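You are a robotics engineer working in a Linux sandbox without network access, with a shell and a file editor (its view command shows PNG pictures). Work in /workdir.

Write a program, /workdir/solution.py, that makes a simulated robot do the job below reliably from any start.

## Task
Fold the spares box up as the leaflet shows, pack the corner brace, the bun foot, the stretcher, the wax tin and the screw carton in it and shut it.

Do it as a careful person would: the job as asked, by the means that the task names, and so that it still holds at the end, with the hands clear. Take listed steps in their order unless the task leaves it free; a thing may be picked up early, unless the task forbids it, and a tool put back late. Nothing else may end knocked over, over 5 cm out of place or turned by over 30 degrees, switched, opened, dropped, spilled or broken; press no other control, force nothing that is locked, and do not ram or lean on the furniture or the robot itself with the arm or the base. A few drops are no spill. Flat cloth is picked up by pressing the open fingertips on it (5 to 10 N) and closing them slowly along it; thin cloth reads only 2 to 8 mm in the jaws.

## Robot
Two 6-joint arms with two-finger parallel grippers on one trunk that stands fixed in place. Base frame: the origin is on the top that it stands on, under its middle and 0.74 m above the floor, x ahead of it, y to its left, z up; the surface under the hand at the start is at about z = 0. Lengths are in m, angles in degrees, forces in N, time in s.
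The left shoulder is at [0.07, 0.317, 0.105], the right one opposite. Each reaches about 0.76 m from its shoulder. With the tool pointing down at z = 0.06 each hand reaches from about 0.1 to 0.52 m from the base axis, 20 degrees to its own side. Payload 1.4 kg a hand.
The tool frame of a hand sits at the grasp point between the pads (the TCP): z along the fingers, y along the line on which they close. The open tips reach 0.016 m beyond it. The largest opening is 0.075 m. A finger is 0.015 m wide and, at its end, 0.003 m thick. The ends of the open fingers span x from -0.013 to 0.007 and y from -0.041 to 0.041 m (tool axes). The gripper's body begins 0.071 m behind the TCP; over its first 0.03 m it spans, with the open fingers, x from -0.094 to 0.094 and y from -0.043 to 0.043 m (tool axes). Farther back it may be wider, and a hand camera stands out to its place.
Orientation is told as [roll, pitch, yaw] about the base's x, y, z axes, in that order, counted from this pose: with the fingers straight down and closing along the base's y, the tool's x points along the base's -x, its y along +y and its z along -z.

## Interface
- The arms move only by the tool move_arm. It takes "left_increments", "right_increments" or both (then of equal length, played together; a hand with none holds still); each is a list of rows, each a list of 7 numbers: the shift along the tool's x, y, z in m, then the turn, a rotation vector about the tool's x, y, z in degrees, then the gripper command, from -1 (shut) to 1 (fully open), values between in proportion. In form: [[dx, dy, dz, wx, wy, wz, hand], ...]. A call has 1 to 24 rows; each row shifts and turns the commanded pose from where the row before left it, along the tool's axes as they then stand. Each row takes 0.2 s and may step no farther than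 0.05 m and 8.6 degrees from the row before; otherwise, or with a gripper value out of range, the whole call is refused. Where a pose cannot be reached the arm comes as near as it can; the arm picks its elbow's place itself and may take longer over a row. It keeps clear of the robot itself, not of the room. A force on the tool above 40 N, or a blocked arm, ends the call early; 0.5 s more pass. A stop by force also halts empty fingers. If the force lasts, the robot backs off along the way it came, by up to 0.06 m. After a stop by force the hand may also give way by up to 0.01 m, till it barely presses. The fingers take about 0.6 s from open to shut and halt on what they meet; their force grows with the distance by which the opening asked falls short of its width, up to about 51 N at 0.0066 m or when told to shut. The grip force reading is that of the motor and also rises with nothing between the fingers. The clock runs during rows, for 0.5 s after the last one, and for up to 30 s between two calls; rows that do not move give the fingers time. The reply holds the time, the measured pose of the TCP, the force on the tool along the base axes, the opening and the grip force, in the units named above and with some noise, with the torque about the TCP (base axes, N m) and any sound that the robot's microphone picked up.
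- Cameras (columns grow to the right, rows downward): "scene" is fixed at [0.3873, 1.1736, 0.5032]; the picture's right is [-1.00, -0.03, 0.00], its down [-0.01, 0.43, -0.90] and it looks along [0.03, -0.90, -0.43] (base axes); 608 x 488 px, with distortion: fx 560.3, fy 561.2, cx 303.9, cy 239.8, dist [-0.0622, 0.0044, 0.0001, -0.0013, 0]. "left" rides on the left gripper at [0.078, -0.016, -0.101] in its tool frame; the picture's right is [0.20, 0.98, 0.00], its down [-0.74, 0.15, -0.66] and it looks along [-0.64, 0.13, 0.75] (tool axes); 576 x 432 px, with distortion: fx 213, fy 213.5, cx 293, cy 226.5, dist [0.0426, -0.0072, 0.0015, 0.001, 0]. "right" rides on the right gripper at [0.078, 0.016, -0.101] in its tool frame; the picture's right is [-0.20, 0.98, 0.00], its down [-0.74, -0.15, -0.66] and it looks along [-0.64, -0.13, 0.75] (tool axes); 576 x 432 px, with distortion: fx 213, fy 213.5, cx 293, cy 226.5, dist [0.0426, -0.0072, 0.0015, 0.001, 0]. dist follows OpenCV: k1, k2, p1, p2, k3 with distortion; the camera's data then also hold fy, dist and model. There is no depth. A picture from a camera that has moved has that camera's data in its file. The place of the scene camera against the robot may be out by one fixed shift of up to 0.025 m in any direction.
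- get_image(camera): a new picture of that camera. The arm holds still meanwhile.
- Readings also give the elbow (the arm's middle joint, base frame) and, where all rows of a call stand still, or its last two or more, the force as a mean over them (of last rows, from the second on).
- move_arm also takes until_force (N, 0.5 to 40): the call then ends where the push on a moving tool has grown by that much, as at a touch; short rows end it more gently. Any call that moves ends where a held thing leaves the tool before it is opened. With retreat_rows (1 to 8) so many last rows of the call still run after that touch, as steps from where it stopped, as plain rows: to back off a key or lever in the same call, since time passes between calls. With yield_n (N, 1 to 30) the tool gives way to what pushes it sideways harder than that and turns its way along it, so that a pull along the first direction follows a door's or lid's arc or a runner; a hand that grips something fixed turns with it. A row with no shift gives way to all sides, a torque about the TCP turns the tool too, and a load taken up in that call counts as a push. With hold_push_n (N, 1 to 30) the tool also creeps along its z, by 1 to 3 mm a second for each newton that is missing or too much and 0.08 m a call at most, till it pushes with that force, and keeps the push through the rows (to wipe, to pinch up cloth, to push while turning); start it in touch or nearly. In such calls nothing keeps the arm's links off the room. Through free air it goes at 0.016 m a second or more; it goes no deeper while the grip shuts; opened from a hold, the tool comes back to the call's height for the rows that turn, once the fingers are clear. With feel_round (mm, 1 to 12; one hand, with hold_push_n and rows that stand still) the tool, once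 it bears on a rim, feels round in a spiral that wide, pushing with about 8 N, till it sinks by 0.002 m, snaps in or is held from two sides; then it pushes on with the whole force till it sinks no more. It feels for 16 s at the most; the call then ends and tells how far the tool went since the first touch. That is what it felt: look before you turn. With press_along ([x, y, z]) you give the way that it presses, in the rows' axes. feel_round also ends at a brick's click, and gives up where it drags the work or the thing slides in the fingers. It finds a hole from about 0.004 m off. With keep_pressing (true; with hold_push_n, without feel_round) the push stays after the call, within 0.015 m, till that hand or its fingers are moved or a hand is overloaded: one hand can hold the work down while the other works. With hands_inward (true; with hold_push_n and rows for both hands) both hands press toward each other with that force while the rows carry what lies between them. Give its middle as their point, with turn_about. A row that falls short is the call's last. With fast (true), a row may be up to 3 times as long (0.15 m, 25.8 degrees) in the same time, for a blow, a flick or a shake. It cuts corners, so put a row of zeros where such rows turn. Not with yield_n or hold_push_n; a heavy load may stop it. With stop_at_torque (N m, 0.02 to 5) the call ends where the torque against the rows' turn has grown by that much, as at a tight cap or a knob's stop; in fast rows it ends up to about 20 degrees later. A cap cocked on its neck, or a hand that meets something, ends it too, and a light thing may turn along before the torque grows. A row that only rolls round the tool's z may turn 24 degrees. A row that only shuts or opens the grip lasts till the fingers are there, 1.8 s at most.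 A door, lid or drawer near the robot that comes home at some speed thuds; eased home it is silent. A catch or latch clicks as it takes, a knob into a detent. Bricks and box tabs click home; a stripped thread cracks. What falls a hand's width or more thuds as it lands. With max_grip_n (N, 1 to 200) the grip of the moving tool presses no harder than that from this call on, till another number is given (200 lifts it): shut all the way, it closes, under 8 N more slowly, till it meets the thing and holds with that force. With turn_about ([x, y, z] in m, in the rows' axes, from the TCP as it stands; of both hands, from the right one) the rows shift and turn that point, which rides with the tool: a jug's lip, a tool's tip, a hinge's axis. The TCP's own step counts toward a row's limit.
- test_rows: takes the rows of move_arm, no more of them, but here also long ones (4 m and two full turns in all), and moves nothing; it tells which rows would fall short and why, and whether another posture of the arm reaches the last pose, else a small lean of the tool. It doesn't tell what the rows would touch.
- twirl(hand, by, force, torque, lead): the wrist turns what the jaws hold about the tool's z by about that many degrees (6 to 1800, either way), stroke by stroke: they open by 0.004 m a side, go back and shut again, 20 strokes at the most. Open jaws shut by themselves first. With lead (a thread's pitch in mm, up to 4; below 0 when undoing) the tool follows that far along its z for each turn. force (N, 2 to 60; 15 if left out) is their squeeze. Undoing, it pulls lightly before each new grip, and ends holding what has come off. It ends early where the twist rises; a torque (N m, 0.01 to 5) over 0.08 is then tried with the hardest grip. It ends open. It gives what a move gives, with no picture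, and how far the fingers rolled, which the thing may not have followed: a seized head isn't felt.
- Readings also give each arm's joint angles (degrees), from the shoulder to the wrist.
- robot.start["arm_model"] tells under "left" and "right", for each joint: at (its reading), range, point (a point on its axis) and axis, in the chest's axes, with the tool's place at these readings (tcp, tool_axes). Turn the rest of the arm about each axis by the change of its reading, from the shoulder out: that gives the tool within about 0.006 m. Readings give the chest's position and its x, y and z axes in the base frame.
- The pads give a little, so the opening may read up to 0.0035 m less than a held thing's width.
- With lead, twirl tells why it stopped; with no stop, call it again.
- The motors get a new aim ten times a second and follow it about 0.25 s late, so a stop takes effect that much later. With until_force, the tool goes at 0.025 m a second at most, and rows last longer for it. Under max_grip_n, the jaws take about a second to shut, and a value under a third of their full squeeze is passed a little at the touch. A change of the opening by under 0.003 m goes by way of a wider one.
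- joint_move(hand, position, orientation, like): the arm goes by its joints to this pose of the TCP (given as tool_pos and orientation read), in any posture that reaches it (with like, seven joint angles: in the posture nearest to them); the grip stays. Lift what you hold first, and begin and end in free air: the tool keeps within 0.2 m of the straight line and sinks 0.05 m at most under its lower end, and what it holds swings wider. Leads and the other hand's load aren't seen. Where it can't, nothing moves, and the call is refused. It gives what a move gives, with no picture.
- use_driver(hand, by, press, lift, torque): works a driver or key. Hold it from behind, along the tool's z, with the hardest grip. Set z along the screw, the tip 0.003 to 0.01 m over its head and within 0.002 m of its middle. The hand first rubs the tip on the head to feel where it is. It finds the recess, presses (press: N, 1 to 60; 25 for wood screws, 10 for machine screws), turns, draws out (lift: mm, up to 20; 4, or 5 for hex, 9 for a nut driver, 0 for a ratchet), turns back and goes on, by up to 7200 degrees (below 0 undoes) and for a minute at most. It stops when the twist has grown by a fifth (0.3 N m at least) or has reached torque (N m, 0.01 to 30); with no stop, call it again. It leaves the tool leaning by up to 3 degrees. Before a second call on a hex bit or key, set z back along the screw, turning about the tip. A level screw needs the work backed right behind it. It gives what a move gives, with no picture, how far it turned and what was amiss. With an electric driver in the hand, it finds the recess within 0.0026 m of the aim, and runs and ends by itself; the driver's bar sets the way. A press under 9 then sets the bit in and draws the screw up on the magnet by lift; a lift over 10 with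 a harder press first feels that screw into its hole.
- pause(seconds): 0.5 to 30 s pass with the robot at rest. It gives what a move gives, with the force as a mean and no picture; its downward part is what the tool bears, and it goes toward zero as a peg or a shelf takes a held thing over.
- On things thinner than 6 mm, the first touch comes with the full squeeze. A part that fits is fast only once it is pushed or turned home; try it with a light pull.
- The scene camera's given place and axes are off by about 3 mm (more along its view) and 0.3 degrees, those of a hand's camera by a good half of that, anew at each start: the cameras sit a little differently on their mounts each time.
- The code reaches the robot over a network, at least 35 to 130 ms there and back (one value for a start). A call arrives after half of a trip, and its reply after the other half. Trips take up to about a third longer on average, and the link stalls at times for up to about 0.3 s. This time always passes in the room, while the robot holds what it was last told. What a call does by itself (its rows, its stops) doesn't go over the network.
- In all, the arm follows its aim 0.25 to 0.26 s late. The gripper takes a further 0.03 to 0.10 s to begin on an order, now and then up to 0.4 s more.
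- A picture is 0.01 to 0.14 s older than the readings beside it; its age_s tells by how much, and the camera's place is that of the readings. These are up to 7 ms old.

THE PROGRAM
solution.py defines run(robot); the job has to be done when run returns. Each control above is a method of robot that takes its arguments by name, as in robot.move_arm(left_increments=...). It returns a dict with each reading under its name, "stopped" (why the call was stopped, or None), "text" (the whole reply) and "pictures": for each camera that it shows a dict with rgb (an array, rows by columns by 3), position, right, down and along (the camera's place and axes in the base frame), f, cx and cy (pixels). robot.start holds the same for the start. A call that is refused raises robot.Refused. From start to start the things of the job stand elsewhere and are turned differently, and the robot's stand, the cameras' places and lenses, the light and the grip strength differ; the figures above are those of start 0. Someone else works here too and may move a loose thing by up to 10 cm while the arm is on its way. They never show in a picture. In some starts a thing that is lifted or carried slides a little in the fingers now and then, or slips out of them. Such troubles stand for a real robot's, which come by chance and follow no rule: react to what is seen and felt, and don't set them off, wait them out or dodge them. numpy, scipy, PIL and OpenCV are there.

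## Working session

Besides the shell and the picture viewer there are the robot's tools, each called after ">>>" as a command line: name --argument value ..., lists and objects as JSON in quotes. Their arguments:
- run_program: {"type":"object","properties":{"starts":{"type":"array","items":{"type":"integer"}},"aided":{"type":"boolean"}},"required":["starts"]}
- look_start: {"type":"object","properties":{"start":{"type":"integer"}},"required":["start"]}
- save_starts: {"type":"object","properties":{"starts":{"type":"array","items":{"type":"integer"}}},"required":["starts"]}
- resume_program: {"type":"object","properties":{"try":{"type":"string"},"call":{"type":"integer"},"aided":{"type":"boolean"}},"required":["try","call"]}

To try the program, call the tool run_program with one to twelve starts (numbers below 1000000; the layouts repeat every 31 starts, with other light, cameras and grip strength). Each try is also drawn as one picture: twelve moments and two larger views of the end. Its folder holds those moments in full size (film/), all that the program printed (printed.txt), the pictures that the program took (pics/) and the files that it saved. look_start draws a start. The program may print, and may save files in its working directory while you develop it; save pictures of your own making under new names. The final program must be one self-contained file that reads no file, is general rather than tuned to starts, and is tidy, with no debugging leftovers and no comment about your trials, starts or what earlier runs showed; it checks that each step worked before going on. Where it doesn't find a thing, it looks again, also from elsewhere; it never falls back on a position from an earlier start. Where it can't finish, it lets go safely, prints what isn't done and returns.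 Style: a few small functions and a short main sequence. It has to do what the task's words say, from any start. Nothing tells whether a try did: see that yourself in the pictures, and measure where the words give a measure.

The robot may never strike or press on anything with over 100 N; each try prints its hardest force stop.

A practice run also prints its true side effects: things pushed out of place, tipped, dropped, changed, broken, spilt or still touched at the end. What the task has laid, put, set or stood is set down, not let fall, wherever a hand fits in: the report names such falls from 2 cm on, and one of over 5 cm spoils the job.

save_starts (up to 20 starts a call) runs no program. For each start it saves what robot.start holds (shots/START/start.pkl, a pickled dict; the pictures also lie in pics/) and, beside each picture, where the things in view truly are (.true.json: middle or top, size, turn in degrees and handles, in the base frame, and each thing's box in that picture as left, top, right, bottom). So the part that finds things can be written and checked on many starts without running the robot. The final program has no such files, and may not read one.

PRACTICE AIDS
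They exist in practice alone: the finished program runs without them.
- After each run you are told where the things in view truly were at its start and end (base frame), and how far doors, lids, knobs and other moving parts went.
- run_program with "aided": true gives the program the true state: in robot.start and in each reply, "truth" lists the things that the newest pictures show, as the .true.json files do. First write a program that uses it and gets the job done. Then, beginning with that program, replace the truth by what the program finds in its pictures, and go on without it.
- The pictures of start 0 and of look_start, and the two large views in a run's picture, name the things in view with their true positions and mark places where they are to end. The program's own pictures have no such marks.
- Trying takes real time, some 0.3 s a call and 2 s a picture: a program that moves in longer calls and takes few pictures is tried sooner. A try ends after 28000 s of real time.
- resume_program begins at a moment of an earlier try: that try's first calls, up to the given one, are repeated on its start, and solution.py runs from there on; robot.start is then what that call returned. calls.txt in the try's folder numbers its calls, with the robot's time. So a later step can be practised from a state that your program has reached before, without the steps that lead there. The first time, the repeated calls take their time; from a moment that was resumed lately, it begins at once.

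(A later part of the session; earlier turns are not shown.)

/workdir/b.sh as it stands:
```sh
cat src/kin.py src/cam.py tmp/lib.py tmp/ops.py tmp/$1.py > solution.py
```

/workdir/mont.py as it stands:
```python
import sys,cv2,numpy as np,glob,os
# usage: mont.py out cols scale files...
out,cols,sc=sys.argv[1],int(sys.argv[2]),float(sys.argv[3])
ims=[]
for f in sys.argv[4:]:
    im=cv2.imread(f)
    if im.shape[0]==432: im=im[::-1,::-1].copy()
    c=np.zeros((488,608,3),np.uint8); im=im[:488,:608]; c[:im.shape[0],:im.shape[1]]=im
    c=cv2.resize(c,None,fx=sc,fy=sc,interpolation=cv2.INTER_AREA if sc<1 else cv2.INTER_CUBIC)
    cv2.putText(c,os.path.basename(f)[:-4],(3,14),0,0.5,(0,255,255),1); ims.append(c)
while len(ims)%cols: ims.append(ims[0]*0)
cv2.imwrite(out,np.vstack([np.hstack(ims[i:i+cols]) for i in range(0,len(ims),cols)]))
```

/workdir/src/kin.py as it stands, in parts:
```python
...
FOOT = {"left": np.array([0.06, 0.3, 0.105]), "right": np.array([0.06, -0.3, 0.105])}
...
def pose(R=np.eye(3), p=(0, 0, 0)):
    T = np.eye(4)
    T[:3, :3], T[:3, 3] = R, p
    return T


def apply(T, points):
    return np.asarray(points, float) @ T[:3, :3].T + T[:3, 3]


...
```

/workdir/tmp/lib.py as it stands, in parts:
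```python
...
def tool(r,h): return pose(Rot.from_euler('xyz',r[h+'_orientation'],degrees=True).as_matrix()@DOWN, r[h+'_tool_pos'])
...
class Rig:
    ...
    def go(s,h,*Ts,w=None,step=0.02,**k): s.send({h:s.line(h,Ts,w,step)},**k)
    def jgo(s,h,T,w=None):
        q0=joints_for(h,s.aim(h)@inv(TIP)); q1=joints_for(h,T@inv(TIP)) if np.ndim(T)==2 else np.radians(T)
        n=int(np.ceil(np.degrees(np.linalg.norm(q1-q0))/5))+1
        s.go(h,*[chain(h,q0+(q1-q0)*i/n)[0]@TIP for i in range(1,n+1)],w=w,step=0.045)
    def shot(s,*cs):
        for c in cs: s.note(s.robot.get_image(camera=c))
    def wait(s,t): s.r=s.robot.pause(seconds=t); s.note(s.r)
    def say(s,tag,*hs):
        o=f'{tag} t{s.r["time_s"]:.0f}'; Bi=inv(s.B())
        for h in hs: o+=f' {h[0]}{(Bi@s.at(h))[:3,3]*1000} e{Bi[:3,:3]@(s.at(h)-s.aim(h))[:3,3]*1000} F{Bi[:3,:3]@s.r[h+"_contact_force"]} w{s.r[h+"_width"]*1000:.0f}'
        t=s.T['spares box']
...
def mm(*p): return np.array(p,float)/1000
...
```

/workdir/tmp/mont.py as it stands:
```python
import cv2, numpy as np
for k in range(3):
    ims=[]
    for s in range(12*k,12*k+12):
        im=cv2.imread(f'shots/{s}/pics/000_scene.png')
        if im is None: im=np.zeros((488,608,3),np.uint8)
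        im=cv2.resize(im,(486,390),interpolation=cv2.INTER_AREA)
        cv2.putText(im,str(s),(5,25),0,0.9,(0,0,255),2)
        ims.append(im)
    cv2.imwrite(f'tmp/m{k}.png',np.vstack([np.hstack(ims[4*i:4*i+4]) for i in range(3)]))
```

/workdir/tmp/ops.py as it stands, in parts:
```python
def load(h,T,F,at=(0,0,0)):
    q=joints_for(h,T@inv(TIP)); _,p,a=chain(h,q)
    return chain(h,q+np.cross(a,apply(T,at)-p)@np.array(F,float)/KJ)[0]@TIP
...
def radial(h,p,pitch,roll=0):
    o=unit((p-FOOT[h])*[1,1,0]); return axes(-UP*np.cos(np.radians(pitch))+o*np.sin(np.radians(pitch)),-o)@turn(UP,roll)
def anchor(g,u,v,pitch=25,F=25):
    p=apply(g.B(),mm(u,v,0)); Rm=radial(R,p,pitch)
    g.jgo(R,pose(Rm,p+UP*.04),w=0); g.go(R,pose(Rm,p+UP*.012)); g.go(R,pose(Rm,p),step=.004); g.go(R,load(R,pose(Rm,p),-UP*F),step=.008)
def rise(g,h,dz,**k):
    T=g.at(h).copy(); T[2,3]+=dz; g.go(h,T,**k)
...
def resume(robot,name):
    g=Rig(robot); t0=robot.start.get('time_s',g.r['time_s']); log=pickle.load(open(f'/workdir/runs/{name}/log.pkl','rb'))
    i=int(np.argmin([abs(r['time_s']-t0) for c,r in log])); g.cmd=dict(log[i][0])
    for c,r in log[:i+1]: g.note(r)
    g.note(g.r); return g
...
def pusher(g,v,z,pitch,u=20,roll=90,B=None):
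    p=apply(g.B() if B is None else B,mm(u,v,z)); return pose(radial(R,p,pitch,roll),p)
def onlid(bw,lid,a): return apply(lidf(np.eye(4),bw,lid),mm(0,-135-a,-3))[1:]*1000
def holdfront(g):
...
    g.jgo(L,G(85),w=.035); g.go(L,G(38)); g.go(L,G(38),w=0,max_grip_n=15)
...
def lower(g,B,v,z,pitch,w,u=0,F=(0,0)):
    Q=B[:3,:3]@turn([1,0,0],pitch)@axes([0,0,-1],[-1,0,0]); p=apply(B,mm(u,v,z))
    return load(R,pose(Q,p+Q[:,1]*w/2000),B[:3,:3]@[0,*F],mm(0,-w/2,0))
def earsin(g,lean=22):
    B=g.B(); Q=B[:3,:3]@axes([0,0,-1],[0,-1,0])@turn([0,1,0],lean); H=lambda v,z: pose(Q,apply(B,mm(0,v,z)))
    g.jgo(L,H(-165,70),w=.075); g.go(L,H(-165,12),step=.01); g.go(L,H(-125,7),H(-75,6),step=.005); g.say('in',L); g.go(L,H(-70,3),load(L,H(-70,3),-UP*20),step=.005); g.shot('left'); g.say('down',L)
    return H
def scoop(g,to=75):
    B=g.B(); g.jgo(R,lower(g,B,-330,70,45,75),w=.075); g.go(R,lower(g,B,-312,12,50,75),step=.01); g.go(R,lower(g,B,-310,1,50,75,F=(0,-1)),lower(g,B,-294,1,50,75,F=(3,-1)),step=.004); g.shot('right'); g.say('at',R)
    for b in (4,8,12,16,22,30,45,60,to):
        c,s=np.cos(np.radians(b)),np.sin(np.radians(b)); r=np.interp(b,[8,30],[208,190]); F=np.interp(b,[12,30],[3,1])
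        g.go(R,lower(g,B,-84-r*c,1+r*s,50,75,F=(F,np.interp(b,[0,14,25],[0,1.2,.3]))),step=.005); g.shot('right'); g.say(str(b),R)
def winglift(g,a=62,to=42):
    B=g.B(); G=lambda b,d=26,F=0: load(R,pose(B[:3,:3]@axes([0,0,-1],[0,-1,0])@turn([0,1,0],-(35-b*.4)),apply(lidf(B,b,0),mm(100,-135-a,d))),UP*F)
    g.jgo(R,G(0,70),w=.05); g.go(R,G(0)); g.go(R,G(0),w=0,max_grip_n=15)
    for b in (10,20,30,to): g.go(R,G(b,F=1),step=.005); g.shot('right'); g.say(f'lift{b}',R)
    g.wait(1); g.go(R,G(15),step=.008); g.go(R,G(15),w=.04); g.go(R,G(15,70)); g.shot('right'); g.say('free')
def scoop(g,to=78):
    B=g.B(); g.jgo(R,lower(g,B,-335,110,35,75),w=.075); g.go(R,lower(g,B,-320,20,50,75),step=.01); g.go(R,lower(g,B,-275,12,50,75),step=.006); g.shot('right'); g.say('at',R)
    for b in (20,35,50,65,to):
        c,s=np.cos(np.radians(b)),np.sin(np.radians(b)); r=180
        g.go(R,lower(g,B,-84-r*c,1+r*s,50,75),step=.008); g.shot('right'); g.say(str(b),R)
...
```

```bash
cd /workdir; cat tmp/lib.py; cat tmp/ops.py
```

```text
import pickle,re
np.set_printoptions(suppress=True,linewidth=200,precision=1)
DOWN = np.diag([-1., 1, -1])
TIP=pose(p=[0,0,0.018]); KJ=np.array([80,80,80,10,10,10.]); inv=np.linalg.inv
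def tool(r,h): return pose(Rot.from_euler('xyz',r[h+'_orientation'],degrees=True).as_matrix()@DOWN, r[h+'_tool_pos'])
def flat(x,y,a): return pose(turn(UP,a),[x,y,0])
OFF={'left':np.radians([0.32,-0.16,0.43,-1.3,-1.02,1.92]),'right':np.radians([-0.4,0.2,0.33,0.0,2.04,3.87])}
def between(A,B,t): return pose(A[:3,:3]@Rot.from_rotvec(Rot.from_matrix(A[:3,:3].T@B[:3,:3]).as_rotvec()*t).as_matrix(),A[:3,3]+(B[:3,3]-A[:3,3])*t)
def gap(A,B): return np.linalg.norm(A[:3,3]-B[:3,3]),np.degrees(Rot.from_matrix(A[:3,:3].T@B[:3,:3]).magnitude())
SH={'right front ear':'RFE','right back ear':'RBE','left front ear':'LFE','left back ear':'LBE','right side':'RS','left side':'LS','front wall':'FW','wall top':'WT','inner wall':'IW','back wall':'BW','lid':'LID','lid flap':'FL','right lid wing':'RW','left lid wing':'LW'}
class Rig:
    def __init__(s,robot):
        s.robot=robot; s.r=robot.start if 'left_tool_pos' in robot.start else robot.pause(seconds=0.5)
        s.cmd={h:tool(s.r,h) for h in FOOT}; s.w={h:s.r[h+'_width'] for h in FOOT}; s.T={}; s.log=[]; s.note(s.r)
    def note(s,r):
        s.tr={t['name']:t for t in r.get('truth',[])}; s.T.update(s.tr)
    def B(s):
        t=s.T['spares box']; return flat(*t['centre'][:2],t['yaw']+180)
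    def true(s,h,T): return chain(h,joints_for(h,T)+OFF[h])[0]@TIP
    def read(s,h,T): return chain(h,joints_for(h,T@inv(TIP))-OFF[h])[0]
    def at(s,h): return s.true(h,tool(s.r,h))
    def aim(s,h): return s.true(h,s.cmd[h])
    def send(s,paths,tries=8,**k):
        n=max(len(p) for p in paths.values()); paths={h:list(p)+[p[-1]]*(n-len(p)) for h,p in paths.items()}
        fine={h:[] for h in paths}; last={h:s.aim(h) for h in paths}
        for i in range(n):
            m=int(max(np.ceil(max(1e-3,*np.divide(gap(last[h],paths[h][i][0]),[.046,8]))) for h in paths))
            for h in paths: T,w=paths[h][i]; fine[h]+=[(between(last[h],T,j/m),w) for j in range(1,m+1)]; last[h]=T
        rows={}
        for h,p in fine.items():
            rows[h]=[]; n=len(p)
            for T,w in p:
                if room(h,T@inv(TIP))<-1: raise Exception(f'reach {h} {T[:3,3]*1000} {joints_for(h,T@inv(TIP))}')
                C=s.read(h,T); d=inv(s.cmd[h])@C; s.cmd[h]=C; s.w[h]=w
                rows[h].append([*map(float,d[:3,3]),*map(float,Rot.from_matrix(d[:3,:3]).as_rotvec(degrees=True)),float(np.clip(w/0.0375-1,-1,1))])
        for i in range(0,n,24):
            s.r=s.robot.move_arm(**{h+'_increments':v[i:i+24] for h,v in rows.items()},**k); s.note(s.r)
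            s.log.append((dict(s.cmd),s.r)); pickle.dump(s.log,open('log.pkl','wb'))
            ex=[l[:75] for l in s.r['text'].split('\n') if not l.startswith(('left_','right_','chest','time_s','stops so')) and 'allow a turn' not in l]
            if ex: print('!',ex)
            if 'out of reach' in s.r['text']: raise Exception(s.r['text'][:200])
            if s.r['stopped']:
                m=re.search(r'in row (\d+)',s.r['text']); j=i+int(m[1])-1
                rest={h:fine[h][j:] if h in fine else [(s.aim(h),s.w[h])] for h in FOOT}
                for h in FOOT: s.cmd[h]=tool(s.r,h)
                if tries and 'held thing' in s.r['text']: s.send(rest,tries-1,**k)
                break
    def line(s,h,Ts,w=None,step=0.02,ang=6):
        A=s.aim(h); out=[]; w=s.w[h] if w is None else w
        for T in Ts:
            d,a=gap(A,T); n=int(max(1,np.ceil(d/step),np.ceil(a/ang)))
            out+=[(between(A,T,i/n),w) for i in range(1,n+1)]; A=T
        return out
    def go(s,h,*Ts,w=None,step=0.02,**k): s.send({h:s.line(h,Ts,w,step)},**k)
    def jgo(s,h,T,w=None):
        q0=joints_for(h,s.aim(h)@inv(TIP)); q1=joints_for(h,T@inv(TIP)) if np.ndim(T)==2 else np.radians(T)
        n=int(np.ceil(np.degrees(np.linalg.norm(q1-q0))/5))+1
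        s.go(h,*[chain(h,q0+(q1-q0)*i/n)[0]@TIP for i in range(1,n+1)],w=w,step=0.045)
    def shot(s,*cs):
        for c in cs: s.note(s.robot.get_image(camera=c))
    def wait(s,t): s.r=s.robot.pause(seconds=t); s.note(s.r)
    def say(s,tag,*hs):
        o=f'{tag} t{s.r["time_s"]:.0f}'; Bi=inv(s.B())
        for h in hs: o+=f' {h[0]}{(Bi@s.at(h))[:3,3]*1000} e{Bi[:3,:3]@(s.at(h)-s.aim(h))[:3,3]*1000} F{Bi[:3,:3]@s.r[h+"_contact_force"]} w{s.r[h+"_width"]*1000:.0f}'
        t=s.T['spares box']
        print(o,t['centre'],t['yaw'],t['tilt'],' '.join(f"{SH[n[11:]]}{t['now']:.0f}" for n,t in s.tr.items() if abs(t.get('now',0))>0.9 and SH[n[11:]] not in HIDE))
def mm(*p): return np.array(p,float)/1000
def dirn(az,el): az,el=np.radians([az,el]); return np.array([np.cos(az)*np.cos(el),np.sin(az)*np.cos(el),-np.sin(el)])

def load(h,T,F,at=(0,0,0)):
    q=joints_for(h,T@inv(TIP)); _,p,a=chain(h,q)
    return chain(h,q+np.cross(a,apply(T,at)-p)@np.array(F,float)/KJ)[0]@TIP
HIDE=set()

def load(h,T,F,at=(0,0,0)):
    q=joints_for(h,T@inv(TIP)); _,p,a=chain(h,q)
    return chain(h,q+np.cross(a,apply(T,at)-p)@np.array(F,float)/KJ)[0]@TIP
FLAPS={'left side':((101.5,0),(1,0),51.5),'right side':((-101.5,20),(-1,0),51.5),'inner wall':((-20,141.8),(0,1),50),'lid flap':((0,-292.3),(0,-1),44),'left lid wing':((97,-225),(1,0),43),'right lid wing':((-97,-225),(-1,0),43)}
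class Fold:
  def __init__(s,g,h,name,sgn,tilt=0,FA=21):
    s.g,s.h,s.name,s.FA=g,h,name,FA
    c,o,s.L=FLAPS[name]; s.out=np.array([*o,0.]); s.c=mm(*c,0); s.al=np.cross(s.out,UP)
    s.S=axes([0,0,-1],s.al*sgn)@turn([0,1,0],tilt); s.sA=-np.sign(s.S[:,1]@s.out); s.B=g.B()
  def P(s,dA,zA,phi,w,FA=0,FB=0,Fu=0):
    h,B=s.h,s.B; Rm=turn(s.al,phi)@s.S; w=w/1000
    T=B@pose(Rm,s.c-s.out*dA/1000+UP*zA/1000-s.sA*Rm[:,1]*w/2)
    q=joints_for(h,T@inv(TIP)); _,p,a=chain(h,q)
    tq=np.cross(a,apply(T,[0,s.sA*w/2,0])-p)@(B[:3,:3]@(-Fu*s.out-FA*UP))+np.cross(a,apply(T,[0,-s.sA*w/2,0])-p)@[0,0,-FB]
    return chain(h,q+tq/KJ)[0]@TIP
  def G(s,th,r=25,B=None): return (s.B if B is None else B)@pose(turn(s.al,th)@s.S,s.c+mm(0,0,1.5)+turn(s.al,th)@UP*r/1000)
  def rep(s,t):
    g,h=s.g,s.h; T=inv(g.B())@g.at(h); w=g.r[h+'_width']; A=apply(T,[0,s.sA*w/2,0])-s.c
    ang=' '.join(f"{SH[n[11:]]}{t['now']:.0f}" for n,t in g.tr.items() if abs(t.get('now',0))>0.9 and (n[11:]==s.name or s.name=='inner wall' and n[11:] in('wall top','front wall')))
    print(f"|{t} d{-A@s.out*1000:.0f} z{A[2]*1000:.0f} p{np.degrees(np.arcsin(T[:3,2]@s.out)):.0f} w{w*1000:.0f} g{g.r[h+'_finger_force']:.0f} F{np.linalg.norm(g.r[h+'_contact_force']):.0f} {ang}",end=' ')
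  def FB(s):
    g,h=s.g,s.h; T=g.at(h); w=g.r[h+'_width']; F=np.array(g.r[h+'_contact_force']); t=np.array(g.r[h+'_torque'])
    tA=t+np.cross(-T[:3,:3]@[0,s.sA*w/2,.018],F)
    return tA@np.cross(-s.sA*T[:3,1],UP)/max(w,.02)
  def erect(s,d=10,roll=36,passes=7,last=36):
    g,h,P,FA=s.g,s.h,s.P,s.FA; w=s.L+d; print(s.name); s.B=g.B()
    g.jgo(h,P(d-6,75,-5,w),w=w/1000); g.go(h,P(d-6,14,-5,w))
    g.go(h,P(d-6,3,-5,w,0,3),P(d+2,3,-5,w,0,3,2),step=.004); s.rep(f'touch{s.FB():.0f}')
    g.go(h,P(d+2,-1,-3,w,FA,4),step=.01); s.rep(f'down{s.FB():.0f}'); s.B=g.B()
    for k in range(passes):
        g.go(h,*[P(d,-1,-2,w,FA,2,3)]*3,w=(w-16)/1000,max_grip_n=20); w0=w; w=g.r[h+'_width']*1000; s.rep('sq')
        if k>1 and w<w0-13: break
        g.go(h,*[P(d,-1,f,w,FA,-2,3) for f in [*np.linspace(3,roll,6)]+[roll]*11],step=.04,w=(w-14)/1000); d=min(d,3); s.rep('roll')
        w=s.L+1
        g.send({h:[(P(d,-1,f,w+7,10),(w+7)/1000) for f in [roll,*np.linspace(roll,-2,8)]]+[(P(d,-1,-2,w,8,2),w/1000)]*3+[(P(d,-1,-2,w,FA,2),w/1000)]}); s.rep('back'); print()
    roll=last; s.sweep(d,0,roll,g.r[h+'_width']*1000,2,12,14); s.rep('shut'); s.sweep(d,roll,0,2,75,12); s.rep('open'); g.go(h,P(d,10,0,75)); print()
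  def sweep(s,d,p0,p1,w0,w1,FA,hold=0):
    path=[(s.P(d,-1,p0+(p1-p0)*t,w0+(w1-w0)*t,FA),(w0+(w1-w0)*t)/1000) for t in np.linspace(0,1,11)[1:]]
    s.g.send({s.h:path+path[-1:]*hold},max_grip_n=200)
  def over(s,th,p1=35):
    g,h,P,FA=s.g,s.h,s.P,s.FA; s.B=g.B(); sd=lambda a:np.sin(np.radians(a)); d=min(46,s.L-3)
    g.go(h,P(d,10,3,75),w=.075); g.go(h,P(d,2,3,75,3),step=.004); g.go(h,P(d,-1,3,75,FA)); s.rep('press')
    w2=(d*sd(th)+2)/sd(th-p1)
    s.sweep(d,3,p1,75,w2,FA,14); s.rep(f'over{th}'); s.sweep(d,p1,3,w2,75,12); g.go(h,P(d,10,3,75)); s.rep('open'); print()
  def leave(s):
    g,h=s.g,s.h; s.B=g.B(); g.go(h,s.G(0,20),s.G(0,80)); g.say('end')
  def carry(s,B1):
    g,h=s.g,s.h; s.B=g.B(); g.jgo(h,s.G(0,80),w=.05); g.go(h,s.G(0)); g.go(h,s.G(0),w=0,max_grip_n=200)
    g.go(h,*[s.G(0,B=between(s.B,B1,t)) for t in np.linspace(0,1,12)]); g.go(h,g.aim(h),w=.04); g.go(h,s.G(0,80,B1)); g.say('carried')
L,R='left','right'
PAN={'left side':('base',(101.5,0),(1,0)),'right side':('base',(-101.5,0),(-1,0)),
 'left front ear':('left side',(127,80.7),(0,1)),'right front ear':('right side',(-127,80.7),(0,1)),'left back ear':('left side',(127,-80.7),(0,-1)),'right back ear':('right side',(-127,-80.7),(0,-1)),
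 'front wall':('base',(0,84.2),(0,1)),'wall top':('front wall',(0,135.1),(0,1)),'inner wall':('wall top',(0,141.8),(0,1)),
 'back wall':('base',(0,-84.2),(0,-1)),'lid':('back wall',(0,-135.1),(0,-1)),'lid flap':('lid',(0,-292.3),(0,-1)),'left lid wing':('lid',(97,-225),(1,0)),'right lid wing':('lid',(-97,-225),(-1,0))}
def panel(B,A,n):
    if n=='base': return B
    p,c,o=PAN[n]; c=mm(*c,1.5); Rm=turn(np.cross([*o,0],UP),A.get(n,0))
    return panel(B,A,p)@pose(Rm,c-Rm@c)
def angles(g): return {n[11:]:t['now'] for n,t in g.T.items() if 'now' in t}
def radial(h,p,pitch,roll=0):
    o=unit((p-FOOT[h])*[1,1,0]); return axes(-UP*np.cos(np.radians(pitch))+o*np.sin(np.radians(pitch)),-o)@turn(UP,roll)
def anchor(g,u,v,pitch=25,F=25):
    p=apply(g.B(),mm(u,v,0)); Rm=radial(R,p,pitch)
    g.jgo(R,pose(Rm,p+UP*.04),w=0); g.go(R,pose(Rm,p+UP*.012)); g.go(R,pose(Rm,p),step=.004); g.go(R,load(R,pose(Rm,p),-UP*F),step=.008)
def rise(g,h,dz,**k):
    T=g.at(h).copy(); T[2,3]+=dz; g.go(h,T,**k)
def ear(g,n,flip=1,start=0,to=135,tilt=0,r=34,z=28,pre=0):
    B=g.B(); A=angles(g); p,c,o=PAN[n]; su,sv=np.sign(c)
    def G(th,side=88,up=0):
        T=panel(B,{p:side,n:th},n); Q=panel(B,{p:88,n:max(th,start)},n)
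        return pose(Q[:3,:3]@axes([-su,0,0],[0,-sv*flip,0])@turn([0,1,0],tilt),apply(T,mm(su*(100+z),sv*(80.7+r),1.5))+UP*up)
    g.jgo(L,G(0,70,.035)@pose(turn([0,1,0],pre)),w=.05); g.go(L,G(0,70)); g.go(L,G(start/2),w=0,max_grip_n=200)
    g.go(L,*[G(t) for t in np.linspace(start,to,20)],*[G(to)]*12); g.say(n,L)
    g.go(L,*[G(t) for t in np.linspace(to,88,8)]); g.go(L,G(88),w=.04); g.go(L,G(88,88,.05)); g.say('free')
def wrench(h,T,F,M=(0,0,0),at=(0,0,0)):
    q=joints_for(h,T@inv(TIP)); _,p,a=chain(h,q)
    return chain(h,q+(np.cross(a,apply(T,at)-p)@np.array(F,float)+a@np.array(M,float))/KJ)[0]@TIP
def front(g,tilt=-15):
    B=g.B(); Q=B[:3,:3]; S=axes([0,0,-1],[-1,0,0])@turn([0,1,0],tilt); last=[None]
    def H(v,z,roll,w,Fv,Fz,M,side):
        Rm=Q@turn([1,0,0],roll)@S
        return wrench(L,pose(Rm,apply(B,mm(0,v,z))-side*Rm[:,1]*w/2000),Q@[0,Fv,Fz],Q@[M,0,0],mm(0,side*w/2,0)),w/1000
    def tip(a,t,r): t1=np.interp(t,[0,135,180],[0,12,70]); return apply(panel(np.eye(4),{'front wall':a,'wall top':t1,'inner wall':t-t1},'inner wall'),mm(0,141.8+r,0))[1:]*1000
    def seq(*K,n=7):
      for k in K:
        b=(*tip(*k[:3]),*k[3:]); g.send({L:[H(*x) for x in np.linspace(last[0] or b,b,n+1)[1:]]},max_grip_n=200); g.say(str(k[:2]),L); last[0]=b
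    g.go(L,H(*tip(0,90,26),0,3,0,0,0,1)[0],w=.07)
    seq((0,90,26,0,0,-3,0,.2,1),(25,80,26,15,0,-7,-4,.3,1),(60,50,26,20,0,-7,-4,.1,1),(90,25,26,20,0,-6,-3,0,1),(90,50,28,10,45,-3,-2,0,1),(90,80,32,0,45,-3,-10,0,1))
    seq((90,110,32,0,45,3,-20,0,1),(90,130,32,0,30,6,-16,0,1),(90,120,32,0,0,2,-8,0,1),(90,80,34,0,0,-3,-5,0,-1),(90,80,34,0,55,-3,-6,0,-1)); g.shot('left','scene')
    seq((90,110,34,0,45,0,-16,0,-1),(90,135,34,0,30,0,-12,0,-1),(90,160,34,0,18,0,-6,0,-1),(90,180,34,0,0,0,-3,0,-1)); g.shot('left','scene')
    seq((90,180,34,0,0,0,-15,0,-1),(90,180,34,0,0,0,0,0,-1)); g.go(L,g.aim(L),w=.04); rise(g,L,.07); g.say('free')
class Two:
  """two-finger moves in the box's v-z plane, by the outer tip"""
  def __init__(s,g,h=L,u=0,tilt=-15):
    s.g,s.h,s.u=g,h,u; s.B=g.B(); s.S=axes([0,0,-1],[-1,0,0])@turn([0,1,0],tilt); s.last=None
  def H(s,v,z,phi,w,Bv=0,Bz=0,Av=0,Az=0,M=0,sq=0):
    Q=s.B[:3,:3]; Rm=Q@turn([1,0,0],-phi)@s.S; T=pose(Rm,apply(s.B,mm(s.u,v,z))-Rm[:,1]*w/2000)
    q=joints_for(s.h,T@inv(TIP)); _,p,a=chain(s.h,q)
    tq=np.cross(a,apply(T,mm(0,w/2,0))-p)@(Q@[0,Bv,Bz])+np.cross(a,apply(T,mm(0,-w/2,0))-p)@(Q@[0,Av,Az])+a@(Q@[M,0,0])
    return chain(s.h,q+tq/KJ)[0]@TIP,max(0,w-sq)/1000
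  def to(s,*k,n=7,hold=0):
    k=np.array([*k]+[0]*(10-len(k)),float); a=k if s.last is None else s.last
    p=[s.H(*x) for x in np.linspace(a,k,n+1)[1:]]; s.g.send({s.h:p+p[-1:]*hold},max_grip_n=200); s.last=k
    g=s.g; T=inv(g.B())@g.at(s.h); w=g.r[s.h+'_width']; t=g.T['spares box']
    print(k[:4],'B',apply(T,[0,w/2,0])*1000,'A',apply(T,[0,-w/2,0])[1:]*1000,'F',s.B[:3,:3].T@g.r[s.h+'_contact_force'],f"w{w*1000:.0f} g{g.r[s.h+'_finger_force']:.0f}",t['centre'][:2],t['tilt'],' '.join(f"{SH[n[11:]]}{t['now']:.0f}" for n,t in sorted(g.tr.items()) if abs(t.get('now',0))>0.9))
def tip(a,t,r): t1=np.interp(t,[0,135,180],[0,12,70]); return apply(panel(np.eye(4),{'front wall':a,'wall top':t1,'inner wall':t-t1},'inner wall'),mm(0,141.8+r,0))[1:]*1000
def wall(a,r): return apply(panel(np.eye(4),{'front wall':a},'front wall'),mm(0,84.2+r,0))[1:]*1000
def resume(robot,name):
    g=Rig(robot); t0=robot.start.get('time_s',g.r['time_s']); log=pickle.load(open(f'/workdir/runs/{name}/log.pkl','rb'))
    i=int(np.argmin([abs(r['time_s']-t0) for c,r in log])); g.cmd=dict(log[i][0])
    for c,r in log[:i+1]: g.note(r)
    g.note(g.r); return g
def byA(t,v,z,phi,w,*k,**kw): t.to(v+w*np.cos(np.radians(phi)),z-w*np.sin(np.radians(phi)),phi,w,*k,**kw)
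class Palm:
  def __init__(s,g,h=L): s.g,s.h=g,h; s.B=g.B(); s.last=None; s.c=mm(-94,30,-89)
  def H(s,u,v,z,phi,tilt,Fv=0,Fz=0,P=0):
    Q=s.B[:3,:3]; T=s.B@pose(turn([1,0,0],-phi)@axes([0,0,-1],[-1,0,0])@turn([0,1,0],tilt),mm(u,v,z))
    q=joints_for(s.h,T@inv(TIP)); _,p,a=chain(s.h,q)
    tq=np.cross(a,T[:3,3]-p)@(Q@[0,Fv,Fz])+np.cross(a,apply(T,s.c)-p)@[0,0,-P]
    return chain(s.h,q+tq/KJ)[0]@TIP,s.w
  def to(s,*k,n=7,hold=0):
    k=np.array([*k]+[0]*(8-len(k)),float); a=k if s.last is None else s.last
    p=[s.H(*x) for x in np.linspace(a,k,n+1)[1:]]; s.g.send({s.h:p+p[-1:]*hold},max_grip_n=s.grip); s.last=k
    g=s.g; T=inv(g.B())@g.at(s.h); t=g.T['spares box']
    print(k[3:],'tip',T[:3,3]*1000,'palm',apply(T,s.c)*1000,'F',s.B[:3,:3].T@g.r[s.h+'_contact_force'],f"w{g.r[s.h+'_width']*1000:.1f} g{g.r[s.h+'_finger_force']:.0f}",t['tilt'],' '.join(f"{SH[n[11:]]}{t['now']:.0f}" for n,t in sorted(g.tr.items()) if abs(t.get('now',0))>0.9 and 'wall' in n))
def carryf(g,B1,approach=True):
    B=g.B(); G=lambda B,z: B@pose(axes([0,0,-1],[-1,0,0])@turn([0,1,0],-15),mm(0,81,z))
    if approach: g.jgo(L,G(B,85),w=.05)
    g.go(L,G(B,28)); g.go(L,G(B,28),w=0,max_grip_n=200)
    g.go(L,*[G(between(B,B1,t),28) for t in np.linspace(0,1,16)]); g.go(L,g.aim(L),w=.04); g.go(L,G(B1,65)@pose(turn([1,0,0],-15))); g.say('carried')
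def parkR(g):
    rise(g,R,.06); g.jgo(R,[65,25,75,70,0,0]); g.jgo(R,[35,-15,85,70,0,0])
def lidf(B,bw,lid): return panel(B,{'back wall':bw,'lid':lid},'lid')
def liftlid(g,rel=-32,to=68,a=100):
    B=g.B(); G=lambda r,b=22: lidf(B,0,r)@pose(axes([0,0,-1],[0,-1,0])@turn([0,1,0],rel),mm(99,-135-a,b))
    g.jgo(L,G(0,70),w=.04); g.go(L,G(0)); g.go(L,G(0),w=0,max_grip_n=200)
    for r0,r1 in ((0,30),(30,60),(60,to)): g.go(L,*[wrench(L,G(r),-UP*2,B[:3,:3]@[-.4*min(1,r/20),0,0]) for r in np.linspace(r0,r1,8)]); g.say(f'lid{r1}',L)
    g.wait(2); g.shot('scene'); g.go(L,*[G(r) for r in np.linspace(to,42,8)]); g.go(L,G(42),w=.04); rise(g,L,.05); g.say('free')
def grasp(g,h,n,z,ax=None,pitch=0):
    t=g.T[n]; p=np.array([*t['centre'][:2],z/1000]); o=unit((p-FOOT[h])*[1,1,0])
    d=o if ax is None else dirn(t['yaw']+ax,0); d=d*np.sign(d@o)
    return pose(axes([0,0,-1],-d)@turn([0,1,0],-pitch),p)
def upby(T,dz): return pose(p=[0,0,dz])@T
def move(g,h,G,P,w,wo,hi=.085):
    g.jgo(h,upby(G,hi),w=.075); g.go(h,G,step=.012); g.go(h,G,w=0,max_grip_n=25); g.go(h,upby(G,hi)); g.wait(1); g.say('held',h)
    g.jgo(h,upby(P,hi)); g.go(h,P,P,P,step=.012); g.say('down',h); g.go(h,P,w=(w+wo)/1000); g.go(h,upby(P,hi)); g.shot(h)
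def spot(g,u,v,z,az,pitch): return g.B()@pose(axes([0,0,-1],-dirn(az,0))@turn([0,1,0],-pitch),mm(u,v,z+3.5))
def pusher(g,v,z,pitch,u=20,roll=90,B=None):
    p=apply(g.B() if B is None else B,mm(u,v,z)); return pose(radial(R,p,pitch,roll),p)
def onlid(bw,lid,a): return apply(lidf(np.eye(4),bw,lid),mm(0,-135-a,-3))[1:]*1000
def holdfront(g):
    B=g.B(); G=lambda z: B@pose(axes([0,0,-1],[-1,0,0])@turn([0,1,0],-20),mm(0,81,z))
    g.jgo(L,G(85),w=.035); g.go(L,G(38)); g.go(L,G(38),w=0,max_grip_n=15)
def backwall(g):
    B=g.B(); Q=B[:3,:3]@axes([0,0,-1],[0,-1,0])@turn([0,1,0],22); H=lambda v,z: pose(Q,apply(B,mm(0,v,z)))
    g.jgo(L,H(-175,75),w=.075); g.go(L,H(-175,35),H(-150,17),step=.01); g.shot('left'); g.say('behind',L)
    g.go(L,H(-125,7),H(-100,6),step=.005); g.say('in',L); g.go(L,H(-84,3),load(L,H(-82,3),-UP*15),step=.005); g.shot('left'); g.say('down',L)
    g.jgo(R,pusher(g,-360,110,45,100),w=0); g.go(R,g.aim(R),w=0); g.jgo(R,pusher(g,-315,65,65)); g.go(R,pusher(g,-255,45,65),step=.008); g.shot('right'); g.say('under',R)
    push(g,B,(-190,15,70),(-145,5,70),(-132,12,70),(-126,28,70),(-118,40,70),(-110,46,70))
def push(g,B,*K,u=0):
    for v,z,pitch in K: g.go(R,pusher(g,v,z,pitch,u,B=B),step=.005); g.wait(1); g.shot('left'); g.say(f'{v} {z}',R)
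def lower(g,B,v,z,pitch,w,u=0,F=(0,0)):
    Q=B[:3,:3]@turn([1,0,0],pitch)@axes([0,0,-1],[-1,0,0]); p=apply(B,mm(u,v,z))
    return load(R,pose(Q,p+Q[:,1]*w/2000),B[:3,:3]@[0,*F],mm(0,-w/2,0))
def earsin(g,lean=22):
    B=g.B(); Q=B[:3,:3]@axes([0,0,-1],[0,-1,0])@turn([0,1,0],lean); H=lambda v,z: pose(Q,apply(B,mm(0,v,z)))
    g.jgo(L,H(-165,70),w=.075); g.go(L,H(-165,12),step=.01); g.go(L,H(-125,7),H(-75,6),step=.005); g.say('in',L); g.go(L,H(-70,3),load(L,H(-70,3),-UP*20),step=.005); g.shot('left'); g.say('down',L)
    return H
def scoop(g,to=75):
    B=g.B(); g.jgo(R,lower(g,B,-330,70,45,75),w=.075); g.go(R,lower(g,B,-312,12,50,75),step=.01); g.go(R,lower(g,B,-310,1,50,75,F=(0,-1)),lower(g,B,-294,1,50,75,F=(3,-1)),step=.004); g.shot('right'); g.say('at',R)
    for b in (4,8,12,16,22,30,45,60,to):
        c,s=np.cos(np.radians(b)),np.sin(np.radians(b)); r=np.interp(b,[8,30],[208,190]); F=np.interp(b,[12,30],[3,1])
        g.go(R,lower(g,B,-84-r*c,1+r*s,50,75,F=(F,np.interp(b,[0,14,25],[0,1.2,.3]))),step=.005); g.shot('right'); g.say(str(b),R)
def winglift(g,a=62,to=42):
    B=g.B(); G=lambda b,d=26,F=0: load(R,pose(B[:3,:3]@axes([0,0,-1],[0,-1,0])@turn([0,1,0],-(35-b*.4)),apply(lidf(B,b,0),mm(100,-135-a,d))),UP*F)
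    g.jgo(R,G(0,70),w=.05); g.go(R,G(0)); g.go(R,G(0),w=0,max_grip_n=15)
    for b in (10,20,30,to): g.go(R,G(b,F=1),step=.005); g.shot('right'); g.say(f'lift{b}',R)
    g.wait(1); g.go(R,G(15),step=.008); g.go(R,G(15),w=.04); g.go(R,G(15,70)); g.shot('right'); g.say('free')
def scoop(g,to=78):
    B=g.B(); g.jgo(R,lower(g,B,-335,110,35,75),w=.075); g.go(R,lower(g,B,-320,20,50,75),step=.01); g.go(R,lower(g,B,-275,12,50,75),step=.006); g.shot('right'); g.say('at',R)
    for b in (20,35,50,65,to):
        c,s=np.cos(np.radians(b)),np.sin(np.radians(b)); r=180
        g.go(R,lower(g,B,-84-r*c,1+r*s,50,75),step=.008); g.shot('right'); g.say(str(b),R)
def packone(g,n,G,P,w,wo):
    for k in range(3):
        g.shot('scene')
        if k and np.linalg.norm(np.array(g.T[n]['centre'])-g.B()[:3,3])<.12: return
        move(g,L,G(),P,w,wo)
```

```bash
cd /workdir; sed -n '/^def run/,$p' runs/054_start0/solution.py; echo ------; cat tmp/exp9.py; echo -----; cat runs/054_start0/printed.txt | cut -c1-260; cat tmp/fake.py; cat last.sh
```

```text
def run(robot):
    g=resume(robot,'040_start0'); g.cmd={h:tool(g.r,h) for h in FOOT}; B=g.B(); p=apply(B,mm(0,70,100)); g.go(L,pose(radial(L,p,30),p))
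    g.T['screw carton']=dict(centre=[.14,-.204],yaw=-78); g.T['wax tin']=dict(centre=[.288,-.029],yaw=-78); o=pose(p=[-.004,0,0])
    packone(g,'wax tin',lambda:grasp(g,L,'wax tin',3,None,5)@o,spot(g,-45,38,3,90,5)@o,52,10)
    g.jgo(R,[35,-5,95,70,0,0]);  g.T['screw carton']=dict(centre=[.14,-.204],yaw=-78)
    G=grasp(g,R,'screw carton',8,0,-28); move(g,R,G,pose(p=[.14,.05,0])@G,40,20,.045);  g.T['screw carton']=dict(centre=[.28,-.154],yaw=-78)
    move(g,R,grasp(g,R,'screw carton',8,0,0),spot(g,10,-235,8,180,0),40,20,.07); g.jgo(R,[45,-5,85,70,0,0])
    packone(g,'screw carton',lambda:grasp(g,L,'screw carton',6,0,12),spot(g,45,38,6,0,12),40,8)
    anchor(g,20,-263,30,20); p=apply(g.B(),mm(30,-60,110)); g.jgo(L,pose(radial(L,p,10),p))
    H=earsin(g); rise(g,R,.07); winglift(g); scoop(g); g.shot('scene','left')
    g.go(L,H(-70,6)); g.go(L,H(-70,6),w=.02); g.go(L,H(-50,60),H(30,90)); g.shot('left'); g.say('out')
    B=g.B(); g.go(R,*[lower(g,B,-84-180*np.cos(b),180*np.sin(b),50,75) for b in np.radians([65,50,35,28])],lower(g,B,-330,80,45,75)); g.shot('right','scene'); g.say('rest')
    packone(g,'bun foot',lambda:grasp(g,L,'bun foot',2,None,25)@o,spot(g,-45,-18,2,30,25)@o,52,8)
    packone(g,'corner brace',lambda:grasp(g,L,'corner brace',5,0,25),spot(g,45,-18,5,0,25),36,8)
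    g.shot('scene')
------
HIDE={'WT','IW','FW','RFE','LFE','RS','LS'}
def run(robot):
    g=resume(robot,'054_start0'); B=g.B(); o=pose(p=[-.004,0,0])
    Q=B[:3,:3]@axes([0,0,-1],[0,-1,0])@turn([0,1,0],22); H=lambda v,z: pose(Q,apply(B,mm(0,v,z)))
    g.wait(2); g.go(R,*[lower(g,B,-84-180*np.cos(b),180*np.sin(b),50,75) for b in np.radians([65,50,35,25])],lower(g,B,-320,70,45,75)); g.shot('right'); g.say('rest')
    g.go(L,H(-70,6)); g.go(L,H(-70,6),w=.02); g.go(L,H(-70,70)); p=apply(B,mm(0,-40,100)); g.jgo(L,pose(radial(L,p,15),p)); g.shot('left'); g.say('out')
    say=g.say; g.say=lambda *a:0
    G=grasp(g,L,'stretcher',5,0,44); p=np.array([.50,.43,.005]); move(g,L,G,pose(G[:3,:3],p),20,20)
    packone(g,'stretcher',lambda:grasp(g,L,'stretcher',4,0,12),spot(g,0,-58,4,0,12),20,6)
    packone(g,'bun foot',lambda:grasp(g,L,'bun foot',2,None,25)@o,spot(g,-45,-16,2,60,25)@o,52,8)
    packone(g,'corner brace',lambda:grasp(g,L,'corner brace',8,0,25),spot(g,45,-15,8,0,25),36,6)
    g.say=say; g.shot('scene'); g.say('packed')
-----
held t690 l[ 162.3 -260.4   84.8] e[ 0.1 -0.6 -3.6] F[-0.3  0.1 -0.8] w50 [0.333, 0.271, 0.002] 140.0 0 LW76 FL73 LBE74 RW70 RBE74
down t697 l[-45.2  40.3   7.4] e[-0.2 -1.6  0.5] F[-0.1  0.6  0.8] w50 [0.333, 0.271, 0.002] 140.0 0 RBE74 LBE74
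held t713 r[ 158.5 -486.7   51.1] e[ 1.   1.3 -1.9] F[ 0.6  0.4 -1.2] w40 [0.333, 0.271, 0.002] 140.0 0 RBE74
down t718 r[ 230.8 -358.6   17.2] e[-1.8  1.   9.2] F[-0.2  0.6  5.2] w40 [0.333, 0.271, 0.002] 140.0 0 RBE74
held t730 r[ 232.7 -360.5   75.4] e[ 0.1 -0.9 -2.6] F[ 0.2  0.6 -0.5] w40 [0.333, 0.271, 0.002] 140.0 0 RBE74
down t736 r[   8.6 -236.2   16.9] e[-1.4 -1.2  5.4] F[-0.3  0.9  3.4] w40 [0.333, 0.271, 0.002] 140.0 0 FL73 LW76 RW70
held t754 l[  11.3 -240.1   85.5] e[-1.   0.2 -5.5] F[ 0.   1.3 -0.5] w40 [0.333, 0.271, 0.002] 140.0 0 FL73 LW76 RW70 LBE74 RBE74
down t760 l[44.7 37.   9.6] e[-0.3 -1.   0.1] F[ 0.2  0.1 -0.4] w40 [0.333, 0.271, 0.002] 140.0 0 LBE74 RBE74
in t784 l[  0.2 -77.7   5.6] e[ 0.2 -2.7 -0.4] F[-0.  -1.1  0.4] w74 [0.333, 0.271, 0.002] 140.0 0 FL73 RBE125 LBE114 LW76
down t788 l[  0.7 -69.6  -0.2] e[  2.4 -35.1  37.7] F[-0.4 -1.  18.6] w74 [0.333, 0.271, 0.002] 140.0 0 FL73 RBE125 LBE114 LW76
lift10 t799 r[  96.6 -194.8   39.7] e[-2.9 -7.6 -9.9] F[-0.  -1.8 -4. ] w3 [0.333, 0.271, 0.001] 140.0 0 LW89 BW8 RBE125 LBE114 LID-2 FL58
lift20 t800 r[  97.3 -188.2   54. ] e[ -2.3  -9.7 -13.3] F[ 0.3 -1.  -4.7] w3 [0.333, 0.271, 0.001] 140.0 0 LW89 BW14 RBE125 LBE114 FL58
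lift30 t802 r[  97.7 -179.6   67.9] e[ -2.  -12.6 -15.1] F[-1.  -0.8 -4.8] w3 [0.333, 0.271, 0.001] 140.0 0 LW89 BW20 RBE125 LBE114 LID1 FL58
lift42 t803 r[  97.8 -166.2   84.5] e[ -2.  -16.4 -14.3] F[-0.1 -5.  -4.9] w3 [0.333, 0.271, 0.001] 140.0 0 LW89 BW30 RBE125 LBE114 LID2 FL59
free t809 [0.333, 0.271, 0.001] 140.0 0 BW6 RBE125 LBE114 LW76 LID-2
at t820 r[  -0.6 -251.1   44.9] e[-0.6 -0.2  4.1] F[ 0.6 -1.6  3.2] w74 [0.333, 0.271, 0.001] 140.0 0 FL59 BW8 LID-1 RBE125 LBE114 LW76 RW70
20 t822 r[   0.4 -234.8   84.2] e[ 0.4 -5.8 -7.1] F[-1.   2.  -0.4] w75 [0.333, 0.271, 0.001] 140.0 0 FL59 BW17 LID3 RBE125 LBE114 LW76 RW70
35 t824 r[   1.  -213.7  126.8] e[ 1.  -6.4 -6.2] F[ 0.2 -2.2 -2.3] w75 [0.333, 0.271, 0.001] 140.0 0 FL59 BW26 RBE125 LBE114 LID8 LW76 RW70
50 t826 r[   0.6 -184.5  158.1] e[ 0.6 -8.9 -9.5] F[ 0.6 -2.1 -1. ] w75 [0.333, 0.271, 0.001] 140.0 0 FL59 BW37 RBE125 LBE114 LID11 RW70 LW76
65 t828 r[  -0.1 -144.   186.8] e[-0.1 -8.1 -6.1] F[ 0.3 -2.2 -1.5] w75 [0.333, 0.271, 0.001] 140.0 0 FL59 BW52 RBE125 LBE114 LID11 RW70 LW76
78 t829 r[  -0.5 -104.4  202.1] e[-0.5 -7.1 -3.7] F[-0.6 -2.2 -1.2] w75 [0.333, 0.271, 0.001] 140.0 0 FL59 BW66 RBE125 LBE114 LID11 RW70 LW76
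! ['left hand out of reach, approached as far as the arm can: row 8 (row 8: joi']
Traceback (most recent call last):
  File "solution.py", line 383, in run
    g.go(L,H(-70,6)); g.go(L,H(-70,6),w=.02); g.go(L,H(-50,60),H(30,90)); g.shot('left'); g.say('out')
                                              ~~~~^^^^^^^^^^^^^^^^^^^^^^
  File "solution.py", line 163, in go
    def go(s,h,*Ts,w=None,step=0.02,**k): s.send({h:s.line(h,Ts,w,step)},**k)
                                          ~~~~~~^^^^^^^^^^^^^^^^^^^^^^^^^^^^^
  File "solution.py", line 150, in send
    if 'out of reach' in s.r['text']: raise Exception(s.r['text'][:200])
                                      ^^^^^^^^^^^^^^^^^^^^^^^^^^^^^^^^^^
Exception: time_s: 835.7
left_tool_pos: [0.349, 0.2942, 0.1056]
left_orientation: [2.0, 21.6, 52.3]
left_contact_force: [-2.4, -1.5, -0.4]
left_torque: [-0.02, -0.04, 0.05]
left_width: 0.0197
left_finger_force: 
exec(open('solution.py').read())
import json,os,io,contextlib,sys
class Fake:
    def __init__(s):
        log=pickle.load(open(f'runs/{sys.argv[1]}/log.pkl','rb')); s.start=log[int(sys.argv[2]) if len(sys.argv)>2 else -1][1]; s.T={h:tool(s.start,h) for h in FOOT}; s.r=dict(s.start); s.r['text']='time_s'; s.r['stopped']=None
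    def move_arm(s,**k):
        for h in FOOT:
            for r in k.get(h+'_increments',[]): s.T[h]=s.T[h]@pose(Rot.from_rotvec(r[3:6],degrees=True).as_matrix(),r[:3])
            s.r[h+'_width']=0.06; s.r[h+'_tool_pos']=s.T[h][:3,3]; s.r[h+'_orientation']=Rot.from_matrix(s.T[h][:3,:3]@DOWN).as_euler('xyz',degrees=True)
        return dict(s.r)
    def pause(s,**k): return s.r
    def get_image(s,camera): return {}
f=Fake(); os.chdir('tmp')
with contextlib.redirect_stdout(io.StringIO()): run(f)
print('dry run ok')
#!/bin/bash
# last.sh N cols scale : montage of the last N pictures of the newest run
d=$(ls -d runs/* | tail -1); python3 mont.py tmp/a.png ${2:-3} ${3:-0.8} $(ls $d/pics/*.png | tail -$1)
```

View /workdir/start0/pics/000_scene.png

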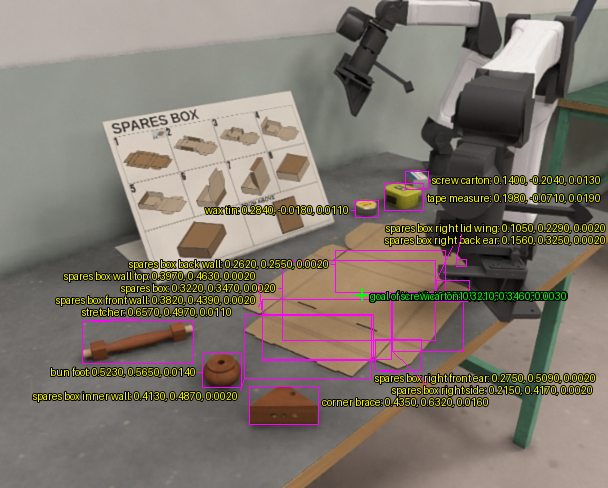

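```bash
cd /workdir; cat > tmp/exp10.py <<'E'
HIDE={'WT','IW','FW','RFE','LFE'}
def run(robot):
    g=resume(robot,'040_start0'); g.cmd={h:tool(g.r,h) for h in FOOT}; B=g.B(); p=apply(B,mm(0,70,100)); g.go(L,pose(radial(L,p,30),p))
    g.jgo(R,[45,-5,85,70,0,0])
    anchor(g,20,-245,25,20); p=apply(g.B(),mm(30,-60,110)); g.jgo(L,pose(radial(L,p,10),p))
    H=earsin(g); rise(g,R,.07); winglift(g,62,50); scoop(g,85); g.shot('scene','left')
    g.wait(2); g.go(R,*[lower(g,B,-84-180*np.cos(b),180*np.sin(b),50,75) for b in np.radians([65,50,35,30])],lower(g,B,-320,70,45,75)); g.shot('right'); g.say('rest')
    g.go(L,H(-70,6)); g.go(L,H(-70,6),w=.02); g.go(L,H(-70,70)); p=apply(B,mm(0,-40,100)); g.jgo(L,pose(radial(L,p,15),p)); g.shot('left'); g.say('out')
    holdfront(g); g.shot('scene')
    g.jgo(R,pusher(g,-310,80,60,0),w=0); g.go(R,pusher(g,*onlid(30,0,110),70,0),step=.008); g.shot('right'); g.say('under',R)
    B=g.B()
    for bw,lid,a,pi in ((50,0,100,70),(70,0,85,70),(85,0,75,65),(92,5,70,60),(92,15,70,60),(92,25,80,60)):
        g.go(R,pusher(g,*onlid(bw,lid,a),pi,0,B=B),step=.006); g.wait(1); g.shot('scene'); g.say(f'{bw} {lid}',R)
    g.shot('left','right')
E
sh b.sh exp10; python3 tmp/fake.py 040_start0
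```

```text
Traceback (most recent call last):
  File "/workdir/tmp/fake.py", line 14, in <module>
    with contextlib.redirect_stdout(io.StringIO()): run(f)
                                                    ~~~^^^
  File "<string>", line 377, in run
  File "<string>", line 363, in scoop
  File "<string>", line 167, in jgo
  File "<string>", line 163, in go
  File "<string>", line 142, in send
Exception: reach right [ 72.3 -53.9 141. ] [ 2.  -0.4  2.2  1.3 -0.5 -2.1]
```

```bash
cd /workdir; sed -i 's/winglift(g,62,50); scoop/winglift(g,62,50); g.jgo(R,[90,0,110,50,0,-60]); scoop/' tmp/exp10.py; sh b.sh exp10; python3 tmp/fake.py 040_start0; python3 - <<'E'
import pickle
l=pickle.load(open('/workdir/runs/040_start0/log.pkl','rb'))
print(len(l),[r['time_s'] for c,r in l][:10])
E
sed -n 314,319p runs/040_start0/calls.txt
```

```text
19 [659.0, 660.3, 665.7, 667.2, 668.5, 669.6, 673.4, 674.4, 675.5, 681.0]
314 673.4 s move_arm
315 674.4 s move_arm
316 675.5 s move_arm
317 675.6 s get_image
318 681.0 s move_arm
319 684.1 s move_armTraceback (most recent call last):
  File "/workdir/tmp/fake.py", line 14, in <module>
    with contextlib.redirect_stdout(io.StringIO()): run(f)
                                                    ~~~^^^
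  File "<string>", line 377, in run
  File "<string>", line 363, in scoop
  File "<string>", line 167, in jgo
  File "<string>", line 163, in go
  File "<string>", line 142, in send
Exception: reach right [ 38.7 -12.1 123.3] [ 2.  -0.2  2.1  1.2 -0.3 -2.1]
```

```bash
cd /workdir; sed -i 's/ g.jgo(R,\[90,0,110,50,0,-60\]);//' tmp/exp10.py; sh b.sh exp10; python3 tmp/fake.py 040_start0 8
```

```text
dry run ok
```

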